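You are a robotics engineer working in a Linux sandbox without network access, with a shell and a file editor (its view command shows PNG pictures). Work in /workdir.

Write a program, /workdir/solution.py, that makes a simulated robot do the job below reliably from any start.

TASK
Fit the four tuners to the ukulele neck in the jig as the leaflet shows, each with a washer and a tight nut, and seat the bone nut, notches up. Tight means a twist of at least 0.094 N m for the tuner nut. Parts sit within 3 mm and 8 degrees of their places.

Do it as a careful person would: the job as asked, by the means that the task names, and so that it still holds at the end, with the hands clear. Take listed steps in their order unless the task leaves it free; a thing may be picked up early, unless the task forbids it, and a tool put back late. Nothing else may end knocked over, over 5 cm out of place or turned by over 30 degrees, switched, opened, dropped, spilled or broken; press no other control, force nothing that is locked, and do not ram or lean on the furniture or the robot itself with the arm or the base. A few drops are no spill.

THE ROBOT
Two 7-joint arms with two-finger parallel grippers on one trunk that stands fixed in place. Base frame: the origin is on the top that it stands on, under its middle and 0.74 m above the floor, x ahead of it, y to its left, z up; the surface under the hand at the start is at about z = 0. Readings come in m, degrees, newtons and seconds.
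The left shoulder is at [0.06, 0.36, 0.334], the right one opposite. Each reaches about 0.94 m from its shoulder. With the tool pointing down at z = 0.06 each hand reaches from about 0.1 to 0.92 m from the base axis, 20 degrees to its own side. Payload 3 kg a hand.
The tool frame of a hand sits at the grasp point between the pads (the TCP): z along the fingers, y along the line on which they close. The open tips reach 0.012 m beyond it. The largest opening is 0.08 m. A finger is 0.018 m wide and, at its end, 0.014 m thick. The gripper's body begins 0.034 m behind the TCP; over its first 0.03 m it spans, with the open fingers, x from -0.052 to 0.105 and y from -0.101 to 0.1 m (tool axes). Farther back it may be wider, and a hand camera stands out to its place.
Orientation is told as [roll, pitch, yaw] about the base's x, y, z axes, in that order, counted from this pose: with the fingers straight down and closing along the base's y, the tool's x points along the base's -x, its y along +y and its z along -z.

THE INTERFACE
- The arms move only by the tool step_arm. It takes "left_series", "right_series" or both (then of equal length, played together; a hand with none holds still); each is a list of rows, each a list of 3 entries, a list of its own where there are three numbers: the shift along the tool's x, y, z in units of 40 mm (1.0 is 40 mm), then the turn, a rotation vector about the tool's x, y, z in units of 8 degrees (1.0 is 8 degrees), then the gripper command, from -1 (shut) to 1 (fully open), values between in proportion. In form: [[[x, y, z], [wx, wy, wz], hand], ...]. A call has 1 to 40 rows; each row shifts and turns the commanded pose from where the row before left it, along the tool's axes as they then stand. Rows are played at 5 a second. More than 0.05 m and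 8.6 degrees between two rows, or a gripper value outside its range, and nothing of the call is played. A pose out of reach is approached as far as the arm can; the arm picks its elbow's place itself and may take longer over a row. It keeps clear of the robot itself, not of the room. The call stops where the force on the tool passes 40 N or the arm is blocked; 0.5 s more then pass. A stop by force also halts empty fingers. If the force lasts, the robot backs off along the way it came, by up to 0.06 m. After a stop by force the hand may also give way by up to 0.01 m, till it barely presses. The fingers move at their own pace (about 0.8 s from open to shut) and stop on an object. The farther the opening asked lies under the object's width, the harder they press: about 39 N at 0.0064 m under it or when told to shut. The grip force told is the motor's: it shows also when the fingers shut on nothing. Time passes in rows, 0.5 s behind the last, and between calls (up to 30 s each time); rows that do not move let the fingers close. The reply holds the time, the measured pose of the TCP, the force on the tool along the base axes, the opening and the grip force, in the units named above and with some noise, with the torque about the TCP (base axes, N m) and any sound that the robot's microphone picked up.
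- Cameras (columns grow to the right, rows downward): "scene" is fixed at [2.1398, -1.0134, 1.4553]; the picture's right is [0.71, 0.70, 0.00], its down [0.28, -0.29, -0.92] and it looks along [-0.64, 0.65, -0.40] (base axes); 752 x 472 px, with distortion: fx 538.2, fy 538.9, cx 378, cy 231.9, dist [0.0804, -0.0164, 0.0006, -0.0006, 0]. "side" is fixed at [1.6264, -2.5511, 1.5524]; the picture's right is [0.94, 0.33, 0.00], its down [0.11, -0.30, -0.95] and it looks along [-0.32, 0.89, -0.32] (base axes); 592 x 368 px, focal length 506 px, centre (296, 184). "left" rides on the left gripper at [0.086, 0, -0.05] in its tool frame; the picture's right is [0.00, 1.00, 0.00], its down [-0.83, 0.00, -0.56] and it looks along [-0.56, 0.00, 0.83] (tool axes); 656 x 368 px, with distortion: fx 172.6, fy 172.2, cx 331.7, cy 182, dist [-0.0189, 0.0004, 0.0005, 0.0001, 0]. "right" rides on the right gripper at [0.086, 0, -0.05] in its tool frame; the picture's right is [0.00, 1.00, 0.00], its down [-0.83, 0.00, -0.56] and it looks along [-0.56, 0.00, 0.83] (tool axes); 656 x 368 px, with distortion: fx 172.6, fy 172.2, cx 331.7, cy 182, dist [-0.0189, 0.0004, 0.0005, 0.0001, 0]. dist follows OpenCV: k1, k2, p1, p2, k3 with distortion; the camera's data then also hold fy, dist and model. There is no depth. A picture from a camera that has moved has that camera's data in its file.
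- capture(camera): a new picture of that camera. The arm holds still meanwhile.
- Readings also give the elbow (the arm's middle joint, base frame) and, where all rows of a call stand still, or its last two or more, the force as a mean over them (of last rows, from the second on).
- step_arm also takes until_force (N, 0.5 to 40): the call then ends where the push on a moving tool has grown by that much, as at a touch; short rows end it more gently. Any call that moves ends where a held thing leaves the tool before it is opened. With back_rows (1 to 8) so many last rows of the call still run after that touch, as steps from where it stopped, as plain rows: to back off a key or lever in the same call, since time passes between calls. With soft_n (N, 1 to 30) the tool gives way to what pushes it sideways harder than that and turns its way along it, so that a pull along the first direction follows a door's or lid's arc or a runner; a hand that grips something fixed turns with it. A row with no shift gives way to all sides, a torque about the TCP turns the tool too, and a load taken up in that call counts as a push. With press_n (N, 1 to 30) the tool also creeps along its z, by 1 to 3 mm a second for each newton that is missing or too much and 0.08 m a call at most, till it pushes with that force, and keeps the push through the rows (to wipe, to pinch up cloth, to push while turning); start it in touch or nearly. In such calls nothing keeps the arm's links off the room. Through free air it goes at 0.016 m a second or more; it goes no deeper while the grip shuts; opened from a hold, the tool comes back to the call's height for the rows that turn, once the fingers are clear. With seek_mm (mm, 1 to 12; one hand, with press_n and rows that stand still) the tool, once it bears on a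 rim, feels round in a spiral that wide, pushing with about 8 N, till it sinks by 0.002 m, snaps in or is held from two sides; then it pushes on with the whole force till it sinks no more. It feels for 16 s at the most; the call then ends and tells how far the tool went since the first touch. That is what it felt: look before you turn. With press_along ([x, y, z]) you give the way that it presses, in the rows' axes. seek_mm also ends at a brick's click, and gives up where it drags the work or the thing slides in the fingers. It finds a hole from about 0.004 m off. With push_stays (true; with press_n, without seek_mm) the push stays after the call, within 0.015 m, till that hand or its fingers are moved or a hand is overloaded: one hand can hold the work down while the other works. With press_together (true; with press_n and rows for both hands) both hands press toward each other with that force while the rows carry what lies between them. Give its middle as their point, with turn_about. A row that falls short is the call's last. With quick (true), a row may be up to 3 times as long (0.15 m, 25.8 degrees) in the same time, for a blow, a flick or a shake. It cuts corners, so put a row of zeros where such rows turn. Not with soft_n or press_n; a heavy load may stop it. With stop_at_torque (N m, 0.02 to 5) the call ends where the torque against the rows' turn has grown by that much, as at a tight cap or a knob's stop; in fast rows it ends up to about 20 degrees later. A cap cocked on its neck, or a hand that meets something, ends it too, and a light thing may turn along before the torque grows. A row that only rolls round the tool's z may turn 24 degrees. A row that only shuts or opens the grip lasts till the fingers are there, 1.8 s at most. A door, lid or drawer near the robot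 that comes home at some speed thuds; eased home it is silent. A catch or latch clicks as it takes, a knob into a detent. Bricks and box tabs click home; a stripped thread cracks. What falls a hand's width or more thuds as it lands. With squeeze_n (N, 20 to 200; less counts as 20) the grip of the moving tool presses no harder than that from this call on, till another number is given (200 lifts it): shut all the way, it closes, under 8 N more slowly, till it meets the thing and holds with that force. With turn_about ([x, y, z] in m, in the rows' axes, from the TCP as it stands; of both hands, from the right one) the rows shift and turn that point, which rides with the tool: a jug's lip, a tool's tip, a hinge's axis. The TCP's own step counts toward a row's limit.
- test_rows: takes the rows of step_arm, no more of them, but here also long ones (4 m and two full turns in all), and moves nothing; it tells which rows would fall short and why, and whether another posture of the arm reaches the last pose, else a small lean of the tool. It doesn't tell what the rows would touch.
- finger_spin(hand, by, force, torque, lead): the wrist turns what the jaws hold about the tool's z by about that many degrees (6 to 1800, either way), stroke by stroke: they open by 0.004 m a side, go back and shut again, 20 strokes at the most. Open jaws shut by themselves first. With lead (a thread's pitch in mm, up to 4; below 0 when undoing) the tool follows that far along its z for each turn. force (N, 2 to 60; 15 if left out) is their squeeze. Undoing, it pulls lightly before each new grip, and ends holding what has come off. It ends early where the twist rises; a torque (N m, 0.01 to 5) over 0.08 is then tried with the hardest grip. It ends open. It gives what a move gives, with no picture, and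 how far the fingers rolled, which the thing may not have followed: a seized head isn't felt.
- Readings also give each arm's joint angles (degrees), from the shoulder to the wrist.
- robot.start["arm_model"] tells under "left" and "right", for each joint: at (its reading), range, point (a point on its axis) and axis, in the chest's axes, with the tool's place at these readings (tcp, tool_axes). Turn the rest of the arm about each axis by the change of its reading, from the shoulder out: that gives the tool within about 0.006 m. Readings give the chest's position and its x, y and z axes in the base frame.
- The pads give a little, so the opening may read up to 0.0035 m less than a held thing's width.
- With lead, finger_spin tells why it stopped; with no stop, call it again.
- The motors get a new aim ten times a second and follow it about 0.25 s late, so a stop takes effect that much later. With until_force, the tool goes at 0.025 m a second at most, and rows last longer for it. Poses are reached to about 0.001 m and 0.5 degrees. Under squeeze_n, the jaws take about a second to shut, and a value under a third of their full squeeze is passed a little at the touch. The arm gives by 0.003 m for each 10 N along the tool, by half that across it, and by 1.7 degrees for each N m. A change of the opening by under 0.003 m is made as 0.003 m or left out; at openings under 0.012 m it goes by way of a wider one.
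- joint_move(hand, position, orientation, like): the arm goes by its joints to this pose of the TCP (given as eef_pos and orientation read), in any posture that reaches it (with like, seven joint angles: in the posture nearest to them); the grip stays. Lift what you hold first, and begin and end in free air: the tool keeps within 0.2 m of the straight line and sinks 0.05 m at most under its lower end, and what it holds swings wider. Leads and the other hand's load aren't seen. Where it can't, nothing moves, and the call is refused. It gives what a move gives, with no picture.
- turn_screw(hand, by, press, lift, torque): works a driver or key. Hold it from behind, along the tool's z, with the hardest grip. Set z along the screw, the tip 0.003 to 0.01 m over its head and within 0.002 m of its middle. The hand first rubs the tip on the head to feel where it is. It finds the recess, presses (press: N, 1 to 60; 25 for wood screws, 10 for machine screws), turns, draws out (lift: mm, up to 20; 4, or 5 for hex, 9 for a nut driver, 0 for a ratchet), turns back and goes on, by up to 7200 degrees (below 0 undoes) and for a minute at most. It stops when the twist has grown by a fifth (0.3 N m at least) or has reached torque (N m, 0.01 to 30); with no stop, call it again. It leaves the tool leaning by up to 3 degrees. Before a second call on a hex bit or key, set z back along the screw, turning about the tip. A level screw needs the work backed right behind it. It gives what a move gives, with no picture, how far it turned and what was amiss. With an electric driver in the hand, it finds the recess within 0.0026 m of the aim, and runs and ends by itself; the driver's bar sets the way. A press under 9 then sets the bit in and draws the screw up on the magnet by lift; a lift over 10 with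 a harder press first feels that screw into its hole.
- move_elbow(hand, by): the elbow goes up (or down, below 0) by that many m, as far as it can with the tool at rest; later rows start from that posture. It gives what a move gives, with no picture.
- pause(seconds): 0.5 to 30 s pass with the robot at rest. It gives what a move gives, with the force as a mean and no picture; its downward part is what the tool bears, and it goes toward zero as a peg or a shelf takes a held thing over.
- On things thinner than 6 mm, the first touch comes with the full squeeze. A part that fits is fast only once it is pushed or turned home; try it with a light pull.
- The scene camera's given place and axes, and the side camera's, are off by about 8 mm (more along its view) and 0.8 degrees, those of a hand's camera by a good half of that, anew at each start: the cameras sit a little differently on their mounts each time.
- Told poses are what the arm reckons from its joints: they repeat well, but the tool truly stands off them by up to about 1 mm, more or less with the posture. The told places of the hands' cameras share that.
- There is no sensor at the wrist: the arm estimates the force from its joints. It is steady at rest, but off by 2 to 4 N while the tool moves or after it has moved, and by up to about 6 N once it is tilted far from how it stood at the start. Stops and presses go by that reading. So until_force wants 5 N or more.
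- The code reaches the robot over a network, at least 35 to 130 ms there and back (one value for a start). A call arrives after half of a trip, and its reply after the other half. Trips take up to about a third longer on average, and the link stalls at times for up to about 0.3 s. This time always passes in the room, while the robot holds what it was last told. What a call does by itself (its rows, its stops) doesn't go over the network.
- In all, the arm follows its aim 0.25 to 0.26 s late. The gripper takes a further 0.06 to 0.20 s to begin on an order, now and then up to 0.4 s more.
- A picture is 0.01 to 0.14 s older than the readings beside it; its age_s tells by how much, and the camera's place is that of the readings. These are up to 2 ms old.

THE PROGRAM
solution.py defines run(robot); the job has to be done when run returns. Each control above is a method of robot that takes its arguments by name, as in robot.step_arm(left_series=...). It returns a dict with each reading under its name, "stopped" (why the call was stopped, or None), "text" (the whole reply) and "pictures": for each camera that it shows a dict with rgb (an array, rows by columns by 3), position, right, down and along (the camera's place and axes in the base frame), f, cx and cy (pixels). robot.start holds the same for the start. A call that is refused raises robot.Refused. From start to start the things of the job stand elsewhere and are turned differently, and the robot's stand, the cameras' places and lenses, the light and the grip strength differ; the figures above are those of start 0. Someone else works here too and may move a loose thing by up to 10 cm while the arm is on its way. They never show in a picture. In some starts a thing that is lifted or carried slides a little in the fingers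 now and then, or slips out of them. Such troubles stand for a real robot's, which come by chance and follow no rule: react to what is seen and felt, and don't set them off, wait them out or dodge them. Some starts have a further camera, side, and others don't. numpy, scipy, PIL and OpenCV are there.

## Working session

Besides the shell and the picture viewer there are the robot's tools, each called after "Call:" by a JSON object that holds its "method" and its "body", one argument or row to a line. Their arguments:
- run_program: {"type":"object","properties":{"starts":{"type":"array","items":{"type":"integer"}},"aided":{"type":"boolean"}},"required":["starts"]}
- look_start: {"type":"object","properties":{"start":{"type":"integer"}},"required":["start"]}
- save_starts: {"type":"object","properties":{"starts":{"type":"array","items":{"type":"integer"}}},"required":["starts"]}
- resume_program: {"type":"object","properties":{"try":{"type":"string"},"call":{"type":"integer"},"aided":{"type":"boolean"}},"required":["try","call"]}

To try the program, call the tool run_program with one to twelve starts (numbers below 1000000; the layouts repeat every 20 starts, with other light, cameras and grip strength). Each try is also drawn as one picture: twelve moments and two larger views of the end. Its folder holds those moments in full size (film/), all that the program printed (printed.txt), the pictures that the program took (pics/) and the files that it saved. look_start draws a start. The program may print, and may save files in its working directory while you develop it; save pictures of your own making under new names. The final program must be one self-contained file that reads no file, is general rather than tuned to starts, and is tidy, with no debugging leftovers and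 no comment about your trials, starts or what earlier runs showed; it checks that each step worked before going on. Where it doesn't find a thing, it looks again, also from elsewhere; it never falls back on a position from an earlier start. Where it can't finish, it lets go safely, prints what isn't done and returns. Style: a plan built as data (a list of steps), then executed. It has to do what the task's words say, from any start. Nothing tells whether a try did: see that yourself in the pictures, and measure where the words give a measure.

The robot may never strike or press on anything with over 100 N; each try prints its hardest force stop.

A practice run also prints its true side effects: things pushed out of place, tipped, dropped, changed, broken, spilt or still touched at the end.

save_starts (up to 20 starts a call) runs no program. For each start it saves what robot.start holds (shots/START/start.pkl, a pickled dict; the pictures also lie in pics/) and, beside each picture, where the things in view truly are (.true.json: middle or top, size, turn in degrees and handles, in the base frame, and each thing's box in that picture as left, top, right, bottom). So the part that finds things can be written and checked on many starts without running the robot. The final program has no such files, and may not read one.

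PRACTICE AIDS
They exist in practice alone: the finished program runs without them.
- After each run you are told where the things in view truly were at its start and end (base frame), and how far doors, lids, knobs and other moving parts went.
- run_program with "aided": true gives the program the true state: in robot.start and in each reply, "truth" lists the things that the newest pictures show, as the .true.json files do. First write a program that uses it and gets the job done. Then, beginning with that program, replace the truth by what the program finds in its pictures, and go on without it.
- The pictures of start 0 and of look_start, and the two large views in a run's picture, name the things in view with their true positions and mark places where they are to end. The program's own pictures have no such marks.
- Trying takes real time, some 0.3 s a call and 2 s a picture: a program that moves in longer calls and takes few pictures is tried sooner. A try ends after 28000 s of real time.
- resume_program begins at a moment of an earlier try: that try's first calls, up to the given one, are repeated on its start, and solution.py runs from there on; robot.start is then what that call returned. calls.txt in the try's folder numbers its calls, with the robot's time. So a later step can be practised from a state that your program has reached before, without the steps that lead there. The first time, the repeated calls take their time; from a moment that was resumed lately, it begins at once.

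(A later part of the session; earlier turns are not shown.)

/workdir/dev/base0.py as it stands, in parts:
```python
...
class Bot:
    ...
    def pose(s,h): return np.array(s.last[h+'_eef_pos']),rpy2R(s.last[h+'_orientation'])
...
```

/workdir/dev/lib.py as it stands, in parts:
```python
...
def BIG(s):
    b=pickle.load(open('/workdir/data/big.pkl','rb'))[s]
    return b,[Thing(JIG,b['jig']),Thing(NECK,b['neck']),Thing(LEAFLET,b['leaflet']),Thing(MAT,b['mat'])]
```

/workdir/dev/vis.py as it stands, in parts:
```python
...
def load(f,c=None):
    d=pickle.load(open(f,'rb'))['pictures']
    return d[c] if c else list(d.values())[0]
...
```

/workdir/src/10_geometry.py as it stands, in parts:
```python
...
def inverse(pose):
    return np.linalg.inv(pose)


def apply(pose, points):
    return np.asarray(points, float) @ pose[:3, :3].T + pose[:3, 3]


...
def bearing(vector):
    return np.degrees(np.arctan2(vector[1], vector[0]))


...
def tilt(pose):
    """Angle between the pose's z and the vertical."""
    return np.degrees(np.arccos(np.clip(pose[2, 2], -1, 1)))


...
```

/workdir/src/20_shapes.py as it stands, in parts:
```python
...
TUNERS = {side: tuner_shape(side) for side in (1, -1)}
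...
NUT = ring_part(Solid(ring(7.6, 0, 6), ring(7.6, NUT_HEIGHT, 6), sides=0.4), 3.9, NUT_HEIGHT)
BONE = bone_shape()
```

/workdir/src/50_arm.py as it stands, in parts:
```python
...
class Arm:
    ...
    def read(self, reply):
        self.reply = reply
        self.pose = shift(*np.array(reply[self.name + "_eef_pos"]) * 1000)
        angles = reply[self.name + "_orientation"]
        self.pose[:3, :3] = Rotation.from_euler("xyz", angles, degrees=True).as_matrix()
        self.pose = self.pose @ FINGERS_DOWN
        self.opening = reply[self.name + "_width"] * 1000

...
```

```bash
cd /workdir && cat src/50_arm.py src/60_bench.py
```

```text
# ---------------------------------------------------------------- an arm

class Arm:
    """One arm, its gripper and its camera."""

    def __init__(self, robot, name):
        self.robot, self.name = robot, name
        self.side = 1 if name == "left" else -1
        self.shoulder = np.add(robot.start["arm_model"][name]["point"][0], robot.start["chest position"]) * 1000
        self.read(robot.start)
        self.aim, self.aim_doubt, self.asked_opening = self.pose, 0.3, self.opening
        self.load, self.hold = None, np.eye(4)  # what it carries, and where in the tool's frame
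        picture = robot.start["pictures"][name]
        camera = shift(*np.array(picture["position"]) * 1000)
        axes = np.stack([picture["right"], picture["down"], picture["along"]], 1)
        camera[:3, :3] = Rotation.from_matrix(axes).as_matrix()
        self.mount = inverse(self.pose) @ camera

    def read(self, reply):
        self.reply = reply
        self.pose = shift(*np.array(reply[self.name + "_eef_pos"]) * 1000)
        angles = reply[self.name + "_orientation"]
        self.pose[:3, :3] = Rotation.from_euler("xyz", angles, degrees=True).as_matrix()
        self.pose = self.pose @ FINGERS_DOWN
        self.opening = reply[self.name + "_width"] * 1000

    def row(self, motion=np.eye(4)):
        return [(motion[:3, 3] / 40).tolist(), (turn_vector(motion) / 8).tolist(),
                float(np.clip(self.asked_opening / 40 - 1, -1, 1))]

    def rows_through(self, poses, stride, swing):
        way = [self.aim, *between([self.aim, *poses], stride, swing)]
        return [self.row(inverse(start) @ end) for start, end in zip(way, way[1:])]

    def play(self, rows, **options):
        """Play rows; tells whether all of them were played."""
        for first in range(0, len(rows), 40):
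            self.read(self.robot.step_arm(**{self.name + "_series": rows[first:first + 40]}, **options))
            if self.reply["stopped"] or any("out of reach" in key for key in self.reply):
                return False
        return True

    def move(self, *poses, stride=35.0, swing=8.0, **options):
        """Go through the poses in straight lines; tells whether nothing stopped the move."""
        whole = self.play(self.rows_through(poses, stride, swing) + [self.row()] * 2, **options)
        self.aim = poses[-1]
        distance, angle = gap(self.aim, self.pose)
        if not whole or distance > 6 or angle > 3:
            self.forget_aim()
            return False
        if distance < 1.5:  # readings scatter about the commanded pose, so they are averaged
            self.aim_doubt += 0.03
            share = self.aim_doubt / (self.aim_doubt + 1)
            self.aim, self.aim_doubt = blend(self.aim, self.pose, share), share
        return True

    def forget_aim(self):
        self.aim, self.aim_doubt = self.pose, 1.0

    def can_follow(self, poses):
        rows = self.rows_through(poses, 400, 45)[:40]
        return not any("fall short" in key for key in self.robot.test_rows(**{self.name + "_series": rows}))

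    def grip(self, opening):
        self.asked_opening = opening
        self.play([self.row()])

    def look(self):
        return View(self.robot.capture(camera=self.name)["pictures"][self.name], self)

    def viewpoint(self, eye, yaw, pitch=0.0):
        """The tool pose that has the camera at the eye; pitch turns its view downward."""
        return shift(*eye) @ turn(Z, yaw) @ turn(Y, pitch) @ FINGERS_DOWN @ shift(*-self.mount[:3, 3])

    def wrist(self, pose):
        """Where the forearm ends at a tool pose, and the angle of the last joint there."""
        inward = apply(inverse(pose), self.shoulder + 100 * Z) * (1, 1, 0)
        return apply(pose, 88 * unit(inward) - 207 * Z), wrap(self.side * bearing(inward) + 45) - 45

    def reaches(self, pose, spare=10.0):
        """Whether the elbow and the last joint, with degrees to spare, allow a tool pose."""
        wrist, roll = self.wrist(pose)
        return 195 < np.linalg.norm(wrist - self.shoulder) < 690 and abs(roll + 45) < 164 - spare

    def forearm(self, pose):
        """The forearm at a tool pose, with the elbow up."""
        wrist = self.wrist(pose)[0]
        span = np.linalg.norm(self.shoulder - wrist)
        rise = np.arccos(np.clip((span ** 2 + 393 ** 2 - 327 ** 2) / (2 * span * 393), -1, 1))
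        slope = np.degrees(np.arcsin((self.shoulder - wrist)[2] / span) + rise)
        return Thing(FOREARM, shift(*wrist) @ turn(Z, bearing(self.shoulder - wrist)) @ turn(Y, 90 - slope))

    def sweep(self, start, end):
        """Poses from start to end that turn the hand the way that the last joint allows."""
        about_this = (self.side * (self.wrist(end)[1] - self.wrist(start)[1])
                      + wrap(bearing(end[:3, 3] - self.shoulder) - bearing(start[:3, 3] - self.shoulder)))
        whole = about_this + wrap(tool_yaw(end) - tool_yaw(start) - about_this)
        unturned = about(end[:3, 3], turn(Z, -whole)) @ end
        count = int(max(1, np.ceil(abs(whole) / 24)))
        way = [blend(start, unturned, (i + 1) / count) for i in range(count)]
        return [about(pose[:3, 3], turn(Z, whole * (i + 1) / count)) @ pose for i, pose in enumerate(way)]


# ---------------------------------------------------------------- the bench: free ways and looks

class Bench:
    """What stands where, and moving the arms among it."""

    def __init__(self, robot):
        self.robot = robot
        self.left, self.right = Arm(robot, "left"), Arm(robot, "right")
        self.things = []

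    def other(self, arm):
        return self.right if arm is self.left else self.left

    def clearance(self, moving, ignore=()):
        """The least gap between some things and the table or what stands on it."""
        return min([part.low[2] for part in moving]
                   + [part.clearance(thing) for part in moving for thing in self.things if thing not in ignore])

    def room(self, arm, pose, opening=None, load=None, ignore=()):
        """The least gap around an arm at a tool pose; load is a shape and its place in the hand."""
        opening = max(arm.opening, arm.asked_opening) if opening is None else opening
        moving = [Thing(finger_shape(round(opening)), pose), Thing(HAND, pose), arm.forearm(pose)]
        if load is None and arm.load:
            load = arm.load.shape, arm.hold
        if load:
            moving.append(Thing(load[0], pose @ load[1]))
        return min(self.clearance(moving, ignore), moving[1].clearance(Thing(HAND, self.other(arm).pose)))

    def ways(self, arm, start, end):
        """Candidate ways, from the straight one to those that rise and keep away from the robot."""
        yield arm.sweep(start, end)
        for outward, height in itertools.product((0, 60, 130), (50, 90, 125, 165, 210)):
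            above = [raised(pose, max(0, height - pose[2, 3])) for pose in (start, end)]
            first, last = (shift(outward if pose[0, 3] < 450 else 0) @ pose for pose in above)
            yield [first, first] + arm.sweep(first, last) + [last, end]
            if outward:
                yield [above[0], first] + arm.sweep(first, last) + [last, above[1], above[1], end]

    def route(self, arm, end, spare=0.0):
        """The first way to a pose that is free and within reach."""
        start = arm.aim
        tight = [(pose[:3, 3], self.room(arm, pose) - 1) for pose in (start, end)]

        def free(pose):
            needed = min([9.0] + [room + 0.2 * np.linalg.norm(pose[:3, 3] - place) for place, room in tight])
            leaving = np.linalg.norm(pose[:3, 3] - start[:3, 3]) < 40
            return (leaving or arm.reaches(pose, spare)) and self.room(arm, pose) >= needed

        for way in self.ways(arm, start, end):
            poses = list(between([start] + way, 12, 7))
            if all(map(free, poses[::4])) and all(map(free, poses)) and arm.can_follow(way):
                return way
        return None

    def travel(self, arm, end, spare=0.0):
        way = self.route(arm, end, spare)
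        if way is None:
            raise Trouble(f"no free way for the {arm.name} arm")
        self.follow(arm, way)

    def follow(self, arm, way):
        if not arm.move(*way):
            raise Trouble(f"the {arm.name} arm was stopped on its way")

    def park(self, arm):
        place = (480, 520 * arm.side, 260)
        if np.linalg.norm(arm.aim[:3, 3] - place) > 20:
            self.travel(arm, tool_down(place, -45 * arm.side))

    def looks(self, arm, target, offsets, height=120, yaw=None, count=None):
        """Pictures of a point from camera places (behind, aside) of it, at a yaw that is free."""
        yaw = tool_yaw(arm.aim) if yaw is None else yaw
        count = count or len(offsets)
        options = itertools.product((0, 20, 35), (0, 35, 70), np.arange(-165, 181, 15))
        for pitch, higher, swing in sorted(options, key=lambda o: 5 * o[0] + 3 * o[1] + abs(o[2])):
            poses = [arm.viewpoint(target + (height + higher + 1.2 * pitch) * Z - behind * level(yaw + swing)
                                   + aside * level(yaw + swing + 90), yaw + swing, pitch)
                     for behind, aside in offsets]
            poses = [pose for pose in poses if arm.reaches(pose, 20) and self.room(arm, pose) > 9][:count]
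            way = len(poses) == count and self.route(arm, poses[0])
            if way:
                self.follow(arm, way)
                views = [arm.look()]
                for pose in poses[1:]:
                    way = self.route(arm, pose)
                    if way:
                        self.follow(arm, way)
                        views.append(arm.look())
                return views
        raise Trouble("no free place to look from")


AROUND = [(20, 55), (85, 0), (20, -55), (0, 0), (85, 65), (85, -65), (140, 0)]
```

```bash
cd /workdir && cat dev/collect.py dev/lib.py dev/dbg.py; ls data data/0 runs | head -100; ls /tmp/*.py 2>/dev/null | head -50
```

```text
def cen(t): return np.array(t['centre'])*1000
BLOB=Shape([box((-25,25),(-25,25),(0,55))],spacing=5)
def run(robot):
    B=Bench(robot); L,R=B.left,B.right; D={}; truth={}
    def note(T):
        for t in T: truth[(t['name'],tuple(np.round(t['centre'],3)))]=t
    note(robot.start['truth'])
    look0=Arm.look
    def look(self):
        r=self.robot.capture(camera=self.name); note(r['truth']); return View(r['pictures'][self.name],self)
    Arm.look=look
    m0={a.name:a.mount for a in (L,R)}
    B.park(L); B.travel(R,tool_down((560,-40,290),180)); over=[R.look()]
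    B.travel(R,tool_down((480,-40,290),180)); over.append(R.look())
    get=lambda n:[t for t in truth.values() if n in t['name']]
    jig=shift(*cen(get('jig')[0])[:2]); t=(get('leaflet') or [dict(centre=(cen(get('jig')[0])-(205,0,0))/1000,yaw=90,guess=1)])[0]; n=get('ukulele neck')[0]
    B.things=[Thing(MAT,jig),Thing(JIG,jig),Thing(LEAFLET,shift(*cen(t)[:2])@turn(Z,t['yaw']-90)),Thing(Shape([box((-35,35),(-210,210),(0,cen(n)[2]+45))],spacing=5),shift(*cen(n)[:2])@turn(Z,n['yaw']-90))]
    if 'guess' in t: B.things+=[Thing(LEAFLET,shift(*cen(t)[:2])@shift(0,y)) for y in (-30,30)]
    B.things+=[Thing(BLOB,shift(*cen(t)[:2])) for t in get('ukulele tuner')]
    keep('over',over,m0=m0)
    for A in (R,L):
        V=[]
        for yaw,y,h in ((0,-150,100),(-90*A.side,-150,100),(-180*A.side,-150,100),(-180*A.side,20,170),(0,60,170)):
            V+=B.looks(A,apply(jig,(0,y,56)),[(30,0)],h,yaw)
        j=fit_mount(A,jig,V,(10,8,6,4,3,2,1.5,1,1,.7,.7)); keep('cal_'+A.name,V,jig=j)
        if A is R:
            V=[]
            for y in (50,-170): V+=B.looks(A,cen(n)*(1,1,0)+y*level(n['yaw']%180)+(0,0,60),[(40,50),(40,-50)],140,90)
            keep('neck',V)
        V=[]
        for x,y,w in ((160,350,-90),(160,470,-90),(-20,470,-90),(-20,350,-90),(70,290,0)): V+=B.looks(A,apply(jig,(x,y*A.side,10)),[(50,0)],190,w*A.side)
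        keep('survey_'+A.name,V); V=[]; which=[]
        for t in (get('ukulele tuner') if A is R else get(' nut')+get('washer')[:1]):
            try: V+=B.looks(A,cen(t)*(1,1,0)+(0,0,10),AROUND,120 if A is R else 105,count=3); which+=[t]*(len(V)-len(which))
            except Trouble as e: print(e,t['centre'])
        keep('close_'+A.name,V,which=which); B.park(A)
    pickle.dump(list(truth.values()),open('truth.pkl','wb'))
import glob,json
for f in sorted(glob.glob('/workdir/src/*.py'))+['/workdir/dev/dbg.py']: exec(compile(open(f).read(),f,'exec'))
def pic(f,opening=80,mount=None):
    j=json.load(open(f+'.json')); j['rgb']=cv2.imread(f+'.png')[:,:,::-1].copy(); a=FakeArm(); a.opening=opening
    C=shift(*np.array(j['position'])*1000); C[:3,:3]=Rotation.from_matrix(np.stack([j['right'],j['down'],j['along']],1)).as_matrix()
    M=shift(86,0,-50); M[:3,:3]=Rotation.from_matrix(np.array([[0,1,0],[-.827,0,-.5625],[-.5625,0,.827]]).T).as_matrix()
    a.pose=C@inverse(M); a.mount=M if mount is None else mount; return View(j,a)
def ortho(v,x0,x1,y0,y1,z,k=4,grid=10):
    xs=np.arange(x0,x1,1/k); ys=np.arange(y1,y0,-1/k); P=np.dstack([*np.meshgrid(xs,ys),np.full((len(ys),len(xs)),z)])
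    im=v.sample(v.rgb,v.project(P)).copy()
    for x in range(int(np.ceil(x0/grid))*grid,int(x1),grid):
        for y in range(int(np.ceil(y0/grid))*grid,int(y1),grid): cv2.circle(im,(int((x-x0)*k),int((y1-y)*k)),2 if x%50==0 and y%50==0 else 1,(255,0,255) if x%50==0 and y%50==0 else (255,255,0),-1)
    return im
import time
def D(s,n): return loadk(f'/workdir/data/{s}/{n}.pkl')
def TR(s,name): return [t for t in pickle.load(open(f'/workdir/data/{s}/truth.pkl','rb')) if name in t['name']]
def cen(t): return np.array(t['centre'])*1000
def draw(v,items,k=1):
    im=cv2.resize(v.rgb,None,fx=k,fy=k)
    for n,it in enumerate(items):
        for q in (v.edges(*it)[1]+.5)*k-.5: cv2.circle(im,tuple(np.round(q*16).astype(int)),10,[(255,0,255),(0,255,255),(255,255,0),(0,0,255)][n%4],-1,cv2.LINE_AA,4)
    return im
def pmap(f,xs):
    import multiprocessing as mp
    cv2.setNumThreads(0)
    with mp.get_context('fork').Pool(2) as p: return p.map(f,list(xs),1)
def BIG(s):
    b=pickle.load(open('/workdir/data/big.pkl','rb'))[s]
    return b,[Thing(JIG,b['jig']),Thing(NECK,b['neck']),Thing(LEAFLET,b['leaflet']),Thing(MAT,b['mat'])]

# ---- development only
import pickle, time as _time
np.set_printoptions(precision=2, suppress=True, linewidth=160)
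def desc(T): return f"{T[:3,3].round(2)} yaw {bearing(T[:3,0]):.1f} tilt {tilt(T):.1f}"
def keep(name, views, **extra):
    pickle.dump(dict(views=[dict(rgb=v.rgb,tool=v.tool,focal=v.focal,middle=v.middle,lens=v.lens,opening=2*abs(v.fingers.solids[0].corners[0,1]),mount=v.arm.mount,name=v.arm.name) for v in views],**extra),open(name+'.pkl','wb'))
def crop(v, items, centre, w=48, k=4, h=None):
    h=h or w; u0,v0=np.round(v.project(np.array(centre,float))).astype(int); u0=int(np.clip(u0,0,655)); v0=int(np.clip(v0,0,367))
    im=cv2.copyMakeBorder(v.rgb,400,400,400,400,0)[v0+400-h:v0+400+h,u0+400-w:u0+400+w]
    im=cv2.resize(im,None,fx=k,fy=k,interpolation=cv2.INTER_CUBIC)
    for n,it in enumerate(items):
        for q in (v.edges(*it)[1]-[u0-w,v0-h]+.5)*k-.5:
            cv2.circle(im,tuple(np.round(q*16).astype(int)),14,[(255,0,255),(0,255,255),(255,255,0)][n%3],-1,cv2.LINE_AA,4)
    return im[::-1,::-1]
def tile(ims,n):
    h=max(i.shape[0] for i in ims); w=max(i.shape[1] for i in ims)
    ims=[cv2.copyMakeBorder(np.ascontiguousarray(i),0,h-i.shape[0],0,w-i.shape[1],0) for i in ims]
    ims+= [np.zeros_like(ims[0])]*(-len(ims)%n)
    return np.vstack([np.hstack(ims[i:i+n]) for i in range(0,len(ims),n)])
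def save(f,im): cv2.imwrite(f,np.ascontiguousarray(im[:,:,::-1] if im.ndim==3 else im))
class FakeArm: pass
def loadk(f):
    d=pickle.load(open(f,'rb')); out=[]; arms={}
    for e in d['views']:
        a=arms.setdefault(e['name'],FakeArm()); a.mount=e['mount']; a.name=e['name']
        v=View.__new__(View); v.rgb=e['rgb']; v.arm=a; v.tool=e['tool']; v.focal=e['focal']; v.middle=e['middle']; v.lens=e['lens']; v.fingers=finger_shape(round(e['opening'])); out.append(v)
    d['views']=out; return d
data:
0
1
10
11
12
13
14
15
16
17
18
19
2
3
4
5
6
7
8
9
big.pkl
parts.pkl

data/0:
cal_left.pkl
cal_right.pkl
calls.txt
close_left.pkl
close_right.pkl
film
film.png
neck.pkl
over.pkl
pics
printed.txt
solution.py
survey_left.pkl
survey_right.pkl
truth.pkl

runs:
002_start0
003_start0
004_start0
005_start0
006_start0
007_start0
008_start0
009_start6
010_start6
011_start6
012_start6
013_start6
014_start6
015_start6
016_start6
017_start6
018_start6
019_start6
020_start6
021_start6
022_start6
023_start6
024_start6
025_start6
026_start6
027_start17
027_start8
028_start0
028_start1
028_start17
028_start2
028_start3
028_start4
028_start5
028_start7
028_start8
028_start9
029_start10
029_start11
029_start12
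029_start13
029_start14
029_start15
029_start16
029_start18
029_start19
029_start6
/tmp/a.py
/tmp/b.py
/tmp/c.py
/tmp/d.py
/tmp/e.py
```

View /workdir/start0/pics/000_scene.png

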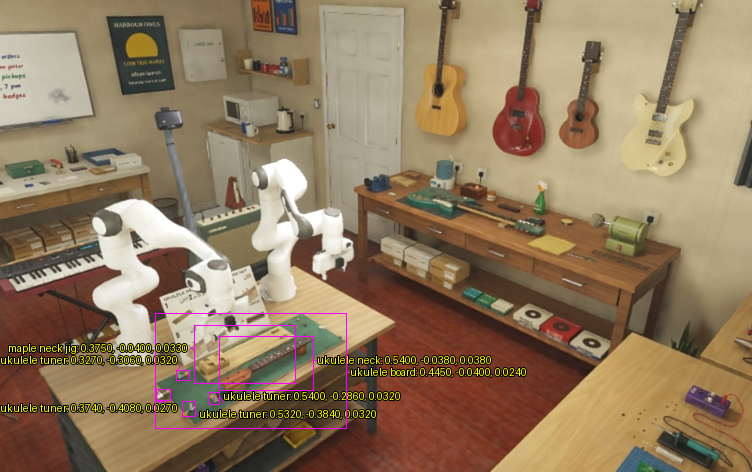

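```bash
cd /workdir && for f in exp1.py exp4r.py exp5r.py exp6r.py exp7r.py exp8r.py exp9r.py exp10r.py exp11r.py; do echo "## $f"; cat dev/$f; done | cut -c1-260
```

```text
## exp1.py
def go(arm,pose,height=None,**k):
    way=[]; last=arm.aim
    if height:
        a=shift(0,0,max(0,height-last[2,3]))@last; b=shift(0,0,max(0,height-pose[2,3]))@pose
        way=[a]+arm.sweep(a,b)+[pose]
    else: way=arm.sweep(last,pose)
    if arm.move(*way,**k) or gap(arm.pose,pose)[0]>3: raise Trouble(arm.reply['text'][:1200])
def calib(arm,jig):
    V=[]
    for yaw,y,h in ((-80*arm.side*-1,-150,100),(0,-150,100),(-90*arm.side,-150,100),(-180*arm.side,-150,100),(-180*arm.side,0,170),(0,60,170)):
        go(arm,arm.viewpoint(apply(jig,(0,y,56)),yaw,h)); V.append(arm.look())
    jig=fit_mount(arm,jig,V,(10,8,6,4,3,2,1.5,1,1,.7,.7))
    print(arm.name,'cal',arm.mount[:3,3],desc(jig),match(JIG,jig,V))
    keep('cal_'+arm.name,V,jig=jig)
    return jig
def st(arm,t): print(t,arm.pose[:3,3],'F',arm.force,'w',round(arm.opening,1),arm.reply[arm.name+'_finger_force'],(arm.reply['stopped'] or '')[:60],arm.reply.get('sound',''))
def seat(i):
    x,y=POSTS[i]; return shift(x,y,POCKET_FLOOR)@turn(Z,0 if x>0 else 180)
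def stash(name,L,R,**kw):
    pickle.dump(dict(arms=[{k:v for k,v in a.__dict__.items() if k not in('robot','reply')} for a in (L,R)],**kw),open(name+'.pkl','wb'))
def unstash(robot,f):
    d=pickle.load(open(f,'rb')); A=[]
    for e in d['arms']:
        a=Arm.__new__(Arm); a.__dict__.update(e); a.robot=robot; A.append(a)
    return A[0],A[1],d
def mk(robot,name,cal,opening):
    d=loadk(cal); R=Arm.__new__(Arm); R.robot=robot; R.name=name; R.side=1 if name=='left' else -1; R.shoulder=np.array([60,360*R.side,334.]); R.read(robot.start); R.forget_aim(); R.asked_opening=opening
    R.mount=d['views'][0].arm.mount
    return R,d['jig']
def cen(t): return np.array(t['centre'])*1000
def extra(arm): return {k:v for k,v in arm.reply.items() if not k.startswith(('left_','right_','chest','text','pictures','truth','right j'))}
## exp4r.py
def run(robot):
    L,R,d=unstash(robot,'/workdir/runs/013_start6/s3.pkl'); out=[]
    for A,pts in ((R,[(450,-300,150),(600,-300,150),(330,-300,150),(400,-100,150),(550,100,150)]),(L,[(400,-100,150),(450,350,150),(600,400,150)])):
        for p in pts:
            for yaw in (0,-90*A.side,-180*A.side,70*A.side):
                go(A,tool_down(p,yaw)); a=A.pose; A.read(robot.pause(seconds=1)); v=A.look(); out.append((A.name,a,A.pose,v.told,A.reply[A.name+'_joint angles'],v.rgb))
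        go(A,tool_down((450,560*A.side,300),0))
    pickle.dump(out,open('e4.pkl','wb'))
## exp5r.py
def run(robot):
    R,jig=mk(robot,'right','/workdir/runs/015_start6/cal_right.pkl',0)
    st(R,'start'); top=R.aim
    for k in range(12):
        R.move(shift(0,0,-1.5)@R.aim,stride=1); st(R,'down')
        if R.force[2]>15 or R.pose[2,3]<76.5: break
    c=R.aim
    if R.pose[2,3]<77:
        for ax in (X,-X,Y,-Y):
            for k in (.5,1,1.5):
                R.move(shift(*ax*k)@c); st(R,f'{ax*k}')
            R.move(c)
## exp6r.py
def run(robot):
    L,R,d=unstash(robot,'/workdir/runs/017_start6/s3.pkl'); jig,neck=d['jig'],d['neck']; ims=[]
    V=[]
    for a in (-45,45):
        go(R,R.viewpoint(apply(jig,(0,-150,90)),90,105,55,a),150); V.append(R.look())
    jig=fit(JIG,jig,V,(1,1,0,0,0,.5)); print('jig',desc(jig)); TT=[]
    for i in range(4):
        S=TUNERS[int(np.sign(POSTS[i][0]))]
        T=fit(S,jig@seat(i),V,FREE,hidden_by=[(JIG,jig)]); print('seated',desc(inverse(jig)@T),round(match(S,T,V,[(JIG,jig)]),2))
    go(R,R.viewpoint(apply(jig,(0,-150,108)),90,95,60),150)
    G=neck@tool_down((0,20,76),-90); L.asked_opening=62
    go(L,shift(0,0,50)@G,150); L.move(G,stride=10,until_force=10); st(L,'at'); L.grip(0); st(L,'grip'); held=inverse(L.pose)@neck
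    L.move(shift(0,0,60)@L.aim,stride=8); st(L,'lift'); L.read(robot.pause(seconds=1)); print(L.reply['left_mean force'],L.reply['left_ft_torque'])
    L.move(shift(0,0,42)@jig@inverse(held),stride=20)
    for k in range(3):
        v=R.look(); N=fit(NECK,L.pose@held,[v],(2,2,2,1,1,.5),COARSE if k==0 else FINE,pivot=(0,-150,72)); held=inverse(L.pose)@N
        print('head',apply(inverse(jig)@N,(0,-150,72)),turn_vector(inverse(jig)@N),round(match(NECK,N,[v]),2))
        if k!=1: ims.append(crop(v,[(NECK,N)],apply(N,(0,-140,72)),100,3))
        L.move(shift(0,0,36)@jig@inverse(held),stride=5)
    stash('s6',L,R,jig=jig,held=held,truth=d['truth'])
    for z in (28,22,18,15,12,8,4,1,-1):
        L.move(shift(0,0,z)@jig@inverse(held),stride=2,until_force=12); print(z,apply(inverse(jig)@L.pose@held,(0,-150,0)),L.force,L.reply['left_ft_torque'],bool(L.reply['stopped']))
        if z in (22,12,-1) or L.reply['stopped']: ims.append(crop(R.look(),[],apply(L.pose@held,(0,-140,72)),100,3))
        if L.reply['stopped']: break
    save('dbg.png',tile(ims,3))
## exp7r.py
def cen(t): return np.array(t['centre'])*1000
def run(robot):
    L,R,d=unstash(robot,'/workdir/runs/018_start6/s6.pkl'); jig=d['jig']; ims=[]; L.read(robot.start); L.forget_aim(); truth=d['truth']
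    neck=L.pose@d['held']
    L.grip(60); L.move(shift(0,0,90)@L.aim,stride=15); go(R,tool_down((450,-560,300),0),200); V=[]
    for yaw in (0,-90,-180):
        go(L,L.viewpoint(apply(jig,(0,-150,72)),yaw,110,35),150); V.append(L.look())
    neck=fit(NECK,neck,V,(1,1,1,.5,1,.5),pivot=(0,-150,72)); print('neck',desc(neck),match(NECK,neck,V)); posts=[]
    for i in range(4):
        S=TUNERS[int(np.sign(POSTS[i][0]))]
        T=fit(S,neck@seat(i),V,(1,1,1,1,1,2),hidden_by=[(NECK,neck)],pivot=(0,0,36)); posts.append(apply(T,(0,0,36))); print('post',apply(inverse(neck),posts[-1]),round(match(S,T,V,[(NECK,neck)]),2))
    keep('posts',V,neck=neck)
    for i,t in enumerate([t for t in truth if 'washer' in t['name']]):
        W=shift(*cen(t)[:2],18); yaw=(0,-30,-45,-60)[i]
        go(L,L.viewpoint(W[:3,3],yaw,90,45),150); v=L.look(); W=fit(WASHER,W,[v],(2,2,0,0,0,0),COARSE); print('washer',W[:3,3],round(match(WASHER,W,[v]),2))
        if i==0: ims.append(crop(v,[(WASHER,W)],W[:3,3],40,5))
        G=tool_down(W[:3,3]+(0,0,.8+9),yaw); L.asked_opening=26
        go(L,shift(0,0,25)@G); L.move(G,stride=8,until_force=8); L.grip(0,squeeze_n=(200,200,20,20)[i]); st(L,'grip'); held=inverse(L.pose)@W; held[1,3]=0
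        L.move(shift(0,0,25)@L.aim,stride=8)
        goal=tool_down((*posts[i][:2],72+9.8),yaw)@shift(-held[0,3],0,0)
        go(L,shift(0,0,26)@goal,150); v=L.look(); Wh=fit(WASHER,L.pose@held,[v],(1,.3,.3,0,2,0)); print('  held',held[:3,3],(inverse(L.pose)@Wh)[:3,3],round(match(WASHER,Wh,[v]),2),'err',(L.pose-goal)[:3,3])
        ims.append(crop(v,[],Wh[:3,3],40,5))
        L.move(shift(0,0,3.2)@goal,stride=2,until_force=8); st(L,'  down'); print('  err',(L.pose-goal)[:3,3]); ims.append(crop(L.look(),[],(L.pose@held)[:3,3],40,5))
        L.grip(24); L.move(shift(0,0,35)@L.aim,stride=10); ims.append(crop(L.look(),[],posts[i]-(0,0,8),40,5))
    stash('s7',L,R,jig=jig,neck=neck,posts=posts,truth=truth)
    save('dbg.png',tile(ims[1:]+ims[:1],3))
## exp8r.py
def run(robot):
    L,R=Arm(robot,'left'),Arm(robot,'right')
    go(R,tool_down((450,-360,150),45)); t=_time.time(); t0=R.reply['time_s']
    for name,lean in (('0',turn(Y,0)),('out15',turn(Y,15)),('out30',turn(Y,30)),('s30',turn(X,30)),('s-30',turn(X,-30)),('s45',turn(X,45)),('s-45',turn(X,-45)),('d35',turn(unit((1,1,0)),35))):
        out=[]
        for rho in (160,180,200,220,240,260):
            p=np.array((60+rho,-360,30.)); G=about(p,lean)@tool_down(p,45); up=shift(0,0,35)@G; far=shift(330-rho,0,60)@G
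            r=robot.test_rows(right_series=R.rows_through([far,up,G,up,far],1000,90)); s=r.get('right hand would fall short')
            out.append('ok' if not s else s.split('(')[0].replace('row ','').replace(' ','')+'/'+s.split(': ')[1][:8]+('*' if 'another posture' in s else ''))
        print(name,out)
    print(_time.time()-t, robot.pause(seconds=.5)['time_s']-t0, r['text'])
## exp9r.py
def run(robot):
    L,R,d=unstash(robot,'/workdir/runs/019_start6/s7.pkl'); L.read(robot.start); L.forget_aim(); L.asked_opening=24; ims=[]
    post=d['posts'][1]; neck=d['neck']
    N=shift(554,318,10); V=[]
    for yaw in (-30,):
        go(L,L.viewpoint(N[:3,3],yaw,90,45),150); V.append(L.look())
    s,N=max(((match(NUT,T,V),T) for T in [fit(NUT,N@turn(Z,a),V,(2,2,0,0,0,10),COARSE) for a in (0,20,40)]),key=lambda e:e[0]); print('nut',desc(N),s); ims.append(crop(V[0],[(NUT,N)],N[:3,3],40,5))
    yaw=bearing(N[:3,0])%60-60
    G=tool_down(N[:3,3]+(0,0,13.2),yaw); L.asked_opening=24
    go(L,shift(0,0,25)@G); L.move(G,stride=8,until_force=8); L.grip(0); st(L,'grip'); held=inverse(L.pose)@N; held[1,3]=0
    L.move(shift(0,0,25)@L.aim,stride=8)
    goal=shift(*post[:2],79.5)@turn(Z,bearing(N[:3,0])-60)@inverse(held)
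    go(L,shift(0,0,18)@goal,150); v=L.look(); Nh=fit(NUT,L.pose@held,[v],(1,.3,.3,0,2,0)); print('  held',held[:3,3],(inverse(L.pose)@Nh)[:3,3],round(match(NUT,Nh,[v]),2),'err',(L.pose-goal)[:3,3],tool_yaw(goal))
    ims.append(crop(v,[],Nh[:3,3],40,5))
    L.move(shift(0,0,-3)@goal,stride=2,until_force=6); st(L,'  down'); print('  err',(L.pose-goal)[:3,3],extra(L)); ims.append(crop(L.look(),[],(L.pose@held)[:3,3],40,5))
    stash('s9',L,R,neck=neck,posts=d['posts'],truth=d['truth'])
    for k in range(4):
        L.read(robot.finger_spin(hand='left',by=720,force=15,torque=0.13,lead=1.0)); st(L,'spin'); print(extra(L),(L.pose-goal)[:3,3],round(tool_yaw(L.pose)))
        ims.append(crop(L.look(),[],post-(0,0,6),40,5))
    save('dbg.png',tile(ims,4))
## exp10r.py
def tr(robot,name):
    T=robot.capture(camera='left')['truth']
    return [(t['name'][-6:],t['centre'],t['yaw']) for t in T if (t['name'] in('tuner nut','maple neck jig','ukulele tuner') and abs(t['centre'][1]+.066)<.01 and t['centre'][0]>.38) or 'jig' in t['name']]
def run(robot):
    L,R,d=unstash(robot,'/workdir/runs/023_start6/s9.pkl'); L.read(robot.start); L.forget_aim(); L.asked_opening=21
    print(tr(robot,0))
    for tq in (.13,.2,.3,.45,.7,1.0):
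        L.read(robot.finger_spin(hand='left',by=180,force=15,torque=tq,lead=1.0)); print(tq,{k:v for k,v in extra(L).items()},L.pose[:3,3],tr(robot,0))
## exp11r.py
def run(robot):
    L,R,d=unstash(robot,'/workdir/runs/023_start6/s9.pkl'); L.read(robot.start); L.forget_aim(); L.asked_opening=21; ims=[]
    L.move(shift(0,0,70)@L.aim,stride=15); V=[]
    for yaw in (-90,0):
        go(L,L.viewpoint(apply(d['neck'],(0,-95,76)),yaw,95,35),150); V.append(L.look())
    neck=fit(NECK,d['neck'],V,(1,1,.5,.3,.3,.5),pivot=(0,-88,76)); print('neck',desc(neck),match(NECK,neck,V)); ims+=[crop(v,[(NECK,neck)][:k],apply(neck,(0,-88,76)),40,5) for v in V for k in (0,1)]
    B=shift(492,386,10)@turn(Z,23); go(L,L.viewpoint(B[:3,3],-67,90,45),150); v=L.look()
    B=fit(BONE,B,[v],(2,2,0,0,0,5),COARSE); print('bone',desc(B),match(BONE,B,[v])); ims.append(crop(v,[(BONE,B)],B[:3,3],40,5))
    G=B@tool_down((0,0,16.9),-90); L.asked_opening=18
    go(L,shift(0,0,25)@G); L.move(G,stride=8,until_force=8); L.grip(0); st(L,'grip'); held=inverse(L.pose)@B; held[1,3]=0
    L.move(shift(0,0,25)@L.aim,stride=8)
    goal=neck@shift(0,SLOT_Y,SLOT_FLOOR)@turn(Z,90)@inverse(held)
    go(L,shift(0,0,10)@goal,150); v=L.look(); Bh=fit(BONE,L.pose@held,[v],(.3,1,.5,2,0,0)); print('  held',held[:3,3],(inverse(L.pose)@Bh)[:3,3],round(match(BONE,Bh,[v]),2),'err',(L.pose-goal)[:3,3],tool_yaw(goal))
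    ims.append(crop(v,[],Bh[:3,3],40,5))
    for z in (6,4.5,3.5,2.5,1.5,.5):
        L.move(shift(0,0,z)@goal,stride=1,until_force=10); print(z,(L.pose-goal)[:3,3],L.force,bool(L.reply['stopped']))
    ims.append(crop(L.look(),[],Bh[:3,3]-(0,0,10),40,5))
    L.grip(16); L.move(shift(0,0,25)@L.aim,stride=8); print([t['centre'] for t in robot.capture(camera='left')['truth'] if 'bone' in t['name']])
    L.grip(0); top=tool_down(apply(neck,(0,SLOT_Y,83+12.4)),0); L.move(shift(0,0,5)@top)
    for f in (6,15,25):
        L.move(shift(0,0,-10)@top,stride=1,until_force=f); print(f,(L.pose-top)[:3,3],extra(L).keys(),[t['centre'] for t in robot.capture(camera='left')['truth'] if 'bone' in t['name']])
    L.move(shift(0,0,40)@top); L.asked_opening=60; go(L,L.viewpoint(apply(neck,(0,-88,76)),0,100,60)); ims.append(crop(L.look(),[],apply(neck,(0,-88,76)),40,5))
    save('dbg.png',tile(ims,4))
```

```bash
cd /workdir && cat > /tmp/a.py <<'E'
exec(open('/workdir/dev/lib.py').read())
P=pickle.load(open('/workdir/data/parts.pkl','rb'))
for s in range(20):
    b,T=BIG(s); m=b['mat']; I=inverse(m)
    f=lambda p,c: ' '.join('%d'%v for v in apply(I@p,c))
    print(s,'mat',m[:2,3].round(),'%.1f'%bearing(m[:3,0]),'neck',f(b['neck'],(0,20,76)),'yaw %.0f t%.0f'%(bearing((I@b['neck'])[:3,0]),tilt(b['neck'])),'leaf',f(b['leaflet'],(0,0,0)))
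    out=[]
    for k,side,pose,*r in P[s]:
        if k=='washer': continue
        sh={'tuner':TUNERS[side] if side in TUNERS else None,'nut':NUT,'bone nut':BONE}[k]
        out.append('%s%s(%s y%.0f t%.0f)'%(k[0],'+-'[side<0] if k=='tuner' else '',f(pose,(0,0,0) if k=='tuner' else sh.centre),bearing(pose[:3,0]),tilt(pose)))
    print('   ',' '.join(out))
E
python3 /tmp/a.py; ls v | tail -30
```

```text
0 mat [375. -40.] -0.1 neck 164 19 64 yaw -0 t0 leaf -209 -12 0
    t+(177 -246 10 y172 t0) t+(0 -374 2 y76 t15) t-(-47 -278 10 y100 t0) t-(153 -331 10 y-64 t0) b(86 345 15 y114 t0) n(14 301 13 y7 t0) n(73 251 13 y21 t0) n(210 263 13 y0 t0) n(198 356 13 y12 t0)
1 mat [425. 110.] 0.0 neck 183 -111 64 yaw 174 t10 leaf -204 2 0
    t+(39 -395 0 y-58 t0) t+(123 -343 10 y-25 t0) t-(61 -302 10 y7 t0) t-(-82 -258 10 y-161 t1) b(116 354 15 y145 t0) n(132 314 13 y22 t0) n(152 391 3 y-10 t0) n(22 322 13 y40 t0) n(212 336 13 y57 t0)
2 mat [425.  10.] -0.0 neck 164 19 64 yaw 0 t1 leaf -212 17 0
    t+(-94 -357 8 y-160 t18) t+(-93 -269 8 y-145 t20) t-(49 -275 10 y5 t0) t-(68 -376 11 y-36 t89) b(180 249 15 y49 t0) n(12 321 13 y19 t0) n(189 355 14 y17 t3) n(-14 390 3 y17 t0) n(-101 318 3 y5 t0)
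3 mat [425. -40.] -0.0 neck 164 20 64 yaw -0 t1 leaf -213 -6 0
    t+(165 -257 10 y-126 t0) t+(-103 -346 1 y-49 t16) t-(97 -329 10 y172 t0) t-(31 -322 10 y-95 t0) b(61 366 5 y90 t0) n(190 261 13 y-19 t0) n(194 298 13 y28 t0) n(-107 306 3 y5 t0)
4 mat [375. -40.] -0.1 neck 140 -23 64 yaw -6 t0 leaf -210 49 0
    t+(-88 -335 10 y67 t0) t+(53 -412 0 y17 t0) t-(16 -284 10 y-128 t0) t-(12 -366 7 y-119 t17) b(79 364 11 y35 t28) n(116 275 13 y5 t0) n(-43 325 13 y22 t0) n(-34 273 13 y26 t0) n(-76 265 13 y39 t0)
5 mat [426. -90.] 0.1 neck 205 30 50 yaw 6 t6 leaf -211 11 0
    t+(109 -363 9 y-133 t18) t+(-97 -313 6 y45 t30) t-(-18 -395 0 y154 t0) t-(139 -300 10 y19 t0) b(-13 395 5 y45 t0) n(58 252 13 y64 t0) n(25 345 13 y15 t0) n(104 352 13 y43 t0) n(-111 304 3 y32 t0)
6 mat [375.  60.] -0.1 neck 164 20 63 yaw -0 t0 leaf -205 3 0
    t+(174 -295 10 y37 t0) t+(107 -265 10 y162 t0) t-(100 -391 0 y-72 t0) t-(-35 -354 10 y148 t0) b(115 326 15 y24 t0) n(177 258 13 y26 t0) n(225 390 3 y31 t0) n(-39 394 3 y60 t0) n(-7 394 3 y26 t0)
7 mat [426.   9.] -0.2 neck 177 51 50 yaw 18 t6 leaf -212 17 0
    t+(137 -344 10 y-82 t0) t+(-80 -347 10 y-174 t2) t-(12 -359 10 y-136 t26) t-(-65 -259 10 y133 t0) b(-62 344 15 y150 t0) n(-20 344 13 y25 t0) n(-103 366 3 y39 t0) n(-101 269 3 y-11 t0) n(78 332 13 y33 t0)
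8 mat [376. -40.] -0.2 neck 164 20 64 yaw 0 t1 leaf -206 -15 0
    t+(-114 -264 9 y-75 t90) t+(16 -252 10 y-16 t0) t-(126 -289 10 y58 t0) t-(16 -393 0 y39 t0) n(70 288 13 y36 t0) n(140 312 13 y30 t0) n(206 359 13 y10 t0) b(-76 374 9 y156 t17) n(-62 283 13 y11 t0)
9 mat [425. -40.] -0.1 neck 164 20 63 yaw 0 t0 leaf -205 0 0
    t+(167 -315 10 y35 t0) t+(60 -381 9 y-3 t90) t-(-62 -409 0 y4 t0) t-(87 -243 10 y169 t0) b(182 244 15 y168 t0) n(-12 311 13 y59 t0) n(38 342 13 y20 t0) n(205 352 13 y41 t0) n(-43 393 3 y7 t0)
10 mat [375. -40.] -0.0 neck 164 19 64 yaw 0 t1 leaf -206 71 0
    t+(-103 -291 2 y-46 t16) t+(118 -233 10 y-112 t0) t-(113 -330 10 y-11 t0) t-(-7 -320 10 y99 t0) b(131 393 5 y131 t0) n(0 276 13 y35 t0) n(137 274 13 y25 t0) n(-78 374 3 y61 t0)
11 mat [375.  10.] -0.0 neck 164 19 64 yaw -0 t1 leaf -205 0 0
    t+(36 -233 10 y-87 t0) t+(-18 -395 0 y-141 t0) t-(78 -387 1 y52 t10) t-(70 -303 10 y-19 t0) b(38 330 15 y-0 t0) n(-13 368 3 y-4 t0) n(203 287 13 y-6 t0) n(211 330 13 y36 t0)
12 mat [375.  60.] -0.1 neck 200 -75 63 yaw 1 t5 leaf -204 3 0
    t+(126 -397 0 y22 t0) t+(59 -375 2 y22 t14) t-(8 -359 11 y-129 t23) t-(-50 -252 10 y-36 t0) n(51 368 3 y13 t0) n(-20 369 3 y30 t0) n(218 259 13 y56 t0) n(71 256 13 y-11 t0) b(-77 301 15 y156 t0)
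13 mat [425. -39.] 0.1 neck 164 19 64 yaw -0 t1 leaf -204 0 0
    t+(186 -237 10 y3 t0) t+(133 -298 10 y-93 t0) t-(89 -368 7 y-113 t16) t-(12 -298 10 y17 t0) b(62 361 13 y-176 t38) n(-102 274 3 y42 t0) n(222 294 13 y4 t0) n(-75 322 13 y11 t0) n(180 369 3 y-1 t0)
14 mat [426.   9.] -0.1 neck 164 20 63 yaw 0 t1 leaf -210 26 0
    t+(83 -384 14 y161 t104) t+(40 -239 10 y-164 t0) t-(127 -317 10 y-25 t0) t-(-32 -332 10 y-152 t0) b(156 326 15 y92 t0) n(69 369 3 y38 t0) n(168 358 13 y33 t0) n(-111 345 3 y34 t0) n(-81 278 13 y-2 t0)
15 mat [425. -40.] 0.0 neck 164 19 64 yaw -0 t1 leaf -207 17 0
    t+(102 -334 10 y74 t0) t+(184 -258 10 y-116 t0) t-(127 -271 10 y162 t0) t-(16 -394 0 y-99 t0) n(169 346 13 y56 t0) n(126 325 13 y60 t0) n(198 340 13 y-4 t0) n(-32 269 13 y14 t0) b(-80 319 15 y146 t0)
16 mat [426.   7.] -0.2 neck 144 -115 64 yaw 179 t5 leaf -211 15 0
    t+(42 -246 10 y-102 t0) t+(-84 -396 0 y57 t0) t-(-14 -239 10 y-151 t0) t-(58 -379 9 y-162 t90) b(196 317 13 y1 t16) n(212 252 13 y25 t0) n(-33 294 13 y18 t0) n(90 328 13 y-19 t0) n(22 288 13 y10 t0)
17 mat [425. 109.] 0.0 neck 179 86 63 yaw 2 t0 leaf -207 0 0
    t+(15 -327 10 y62 t0) t+(-74 -371 9 y-11 t90) t-(-82 -292 10 y-104 t0) b(234 362 2 y-155 t90) n(-107 327 3 y6 t0) n(95 374 3 y-3 t0) n(0 316 13 y47 t0) n(65 266 13 y34 t0)
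18 mat [376. -39.] 0.0 neck 164 18 64 yaw -0 t0 leaf -206 23 0
    t+(76 -402 0 y41 t0) t+(152 -229 10 y-179 t0) t-(181 -296 10 y148 t0) t-(-65 -404 0 y-176 t0) b(119 354 15 y52 t0) n(187 324 13 y-10 t0) n(17 350 13 y-15 t0) n(217 272 13 y-13 t0) n(-18 253 13 y12 t0)
19 mat [425.  10.] 0.0 neck 164 20 64 yaw -0 t1 leaf -210 25 0
    t+(31 -290 10 y-53 t0) t+(90 -281 10 y9 t0) t-(-50 -359 10 y45 t0) t-(37 -411 0 y-174 t0) b(212 287 15 y134 t0) n(31 396 3 y40 t0) n(173 250 13 y29 t0) n(207 383 3 y56 t0) n(-1 330 13 y39 t0)
a.png
b.png
c.png
```

```bash
cd /workdir && grep -l "find_mat\|identify" /tmp/*.py; for f in b c d e; do echo "## $f"; head -30 /tmp/$f.py | cut -c1-250; done; ls data/0/pics | head -8; head -5 data/0/calls.txt | cut -c1-200; df -h /workdir | tail -1; du -sh runs data
```

```text
/tmp/c.py
## b
exec(open('/workdir/dev/lib.py').read())
ims=[]
for s in (7,12,11,8,4,2):
  for nm,sg in (('left',1),('right',-1)):
    b,T=BIG(s); mat=b['mat']
    V=D(s,'survey_'+nm)['views']
    loc=grid(np.arange(-170,270,1.5),np.arange(200,480,1.5)*sg,[0])[:,:,0]
    on=(np.abs(loc[...,0]-70)<160)&(np.abs(loc[...,1])<360); loc[...,2]=np.where(on,15,5)
    cells=apply(mat,loc); tot=wt=0
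    for v in V:
        shown=v.shows(cells[::4,::4].reshape(-1,3),T[:3]).reshape(cells[::4,::4].shape[:2]).astype(np.uint8)
        shown=cv2.erode(cv2.resize(shown,cells.shape[1::-1],interpolation=cv2.INTER_NEAREST),np.ones((5,5)))
        im=np.log(v.sample(v.rgb,v.project(cells))+8.); c=im@np.array([-.4,1.4,-1]); 
        c8=np.clip(c*100+100,0,255).astype(np.uint8); c=c-(cv2.medianBlur(c8,25)-100.)/100
        w=shown/np.linalg.norm(cells-v.eye,axis=2)**3*1e7
        tot=tot+w*c; wt=wt+w
    m=tot/(wt+.1); ims+=[cv2.resize(np.clip(np.dstack([m*500,np.abs(m)*300,-m*1200]),0,255).astype(np.uint8),None,fx=1.25,fy=1.25)]
save('v/a.png',tile(ims,6))
## c
exec(open('/workdir/dev/lib.py').read())
import sys
KN={'ukulele tuner':TUNER_KIND,'tuner nut':NUT_KIND,'white bone nut':BONE_KIND,'brass tuner washer':WASHER_KIND}
def one(s):
    b,T=BIG(s); mat=b['mat']; G=Ground([T[0],T[3]]); txt=f'{s}:'; res=[]; t0=time.time()
    for nm in ('right','left'):
        d=D(s,'close_'+nm)
        for i in range(0,len(d['views']),3):
            t=d['which'][i]; kind=KN[t['name']]; V=d['views'][i:i+3]; c=cen(t)
            cells=c*(1,1,0)+grid(steps(90,1.5),steps(90,1.5))[:,:,0]
            sp=[p for p in spots(kind,cells,V,G,T[:3]) if np.linalg.norm((p-c)[:2])<(28 if kind is TUNER_KIND else 18 if kind is BONE_KIND else 9)]
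            if not sp: txt+=f' {kind.name[0].upper()}none'; continue
            (f,qf),(a,qa)=[identify(kind,sp[0],V,G,T[:3],th) for th in (False,True)]
            th=f if qf>qa-.02 else a; e=np.linalg.norm(c-th.centre); tl=tilt(th.pose)
            if kind in (NUT_KIND,WASHER_KIND): tl=min(tl,180-tl)
            txt+=f' {kind.name[0].upper()}{qf*100:.0f}'+(f',{qa*100:.0f}' if abs(qa-qf)>.04 else '')+(f'/{e:.1f}' if e>2 else '')+(f'(t{tl:.0f}:{t["tilt"]})' if tl>0.1 or t['tilt'] else '')
            if kind is TUNER_KIND: txt+='+' if th.shape is TUNERS[1] else '-'
            if kind is BONE_KIND: txt+='[%.1f %.1f]'%tuple(notch_evidence(th.pose@about(BONE.centre,turn(Y,a)),V,T[:3]) for a in (0,180))
            res.append((kind.name,1 if th.shape is not TUNERS[-1] else -1,th.pose,nm,i,t))
    print(txt,round(time.time()-t0),flush=True); return res
pickle.dump(pmap(one,eval(sys.argv[1])),open('data/parts.pkl','wb'))
## d
exec(open('/workdir/dev/lib.py').read())
NAMES={TUNER_KIND:'ukulele tuner',NUT_KIND:'tuner nut',BONE_KIND:'bone nut'}
def one(s):
    b,T=BIG(s); mat=b['mat']; G=Ground([T[0],T[3]]); txt=f'{s}:'
    al=[(t['name'].split()[-1][0] if 'bone' not in t['name'] else 'b',cen(t)) for t in TR(s,'tuner')+TR(s,'bone')]
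    for kind,nm,sg in ((TUNER_KIND,'right',-1),(BONE_KIND,'left',1),(NUT_KIND,'left',1)):
        V=D(s,'survey_'+nm)['views']
        cells=apply(mat,grid(np.arange(-200,258,1.5),np.arange(150,560,1.5)*sg,[0])[:,:,0]); txt+=' |'
        for p,q in spots(kind,cells,V,G,T[:3])[:7]:
            n,c=min(al,key=lambda a:np.linalg.norm((a[1]-p)[:2])); e=np.linalg.norm((c-p)[:2])
            txt+=f' {n if e<(25 if n=="t" else 18 if n=="b" else 8) else "-"}{q*100:.0f}'
    print(txt,flush=True)
pmap(one,range(20))
## e
exec(open('/workdir/dev/lib.py').read())
P=pickle.load(open('data/parts.pkl','rb')); ims=[]
SH={'tuner':TUNERS,'nut':{1:NUT},'bone nut':{1:BONE}}
for s,nm,name,k in ((16,'left','bone',0),(4,'left','bone',0),(9,'left','bone',0),(2,'right','tuner',3)):
    d=D(s,'close_'+nm); i=[i for i in range(0,len(d['views']),3) if name in d['which'][i]['name']][k]
    r=[r for r in P[s] if r[3]==nm and r[4]==i]
    for v in d['views'][i:i+3]: ims.append(crop(v,[(SH[r[0][0]][r[0][1]],r[0][2])] if s!=9 else [],cen(d['which'][i]),w=42,k=5,h=32))
save('v/a.png',tile(ims,3))
000_left.json
000_left.png
000_right.json
000_right.png
000_scene.json
000_scene.png
000_side.json
000_side.png
1 0.1 s test_rows
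2 2.7 s step_arm
3 2.8 s test_rows
4 8.6 s step_arm
5 8.7 s capture
/dev/vda        252G  3.2G   79G   4% /
1.7G	runs
92K	data
```

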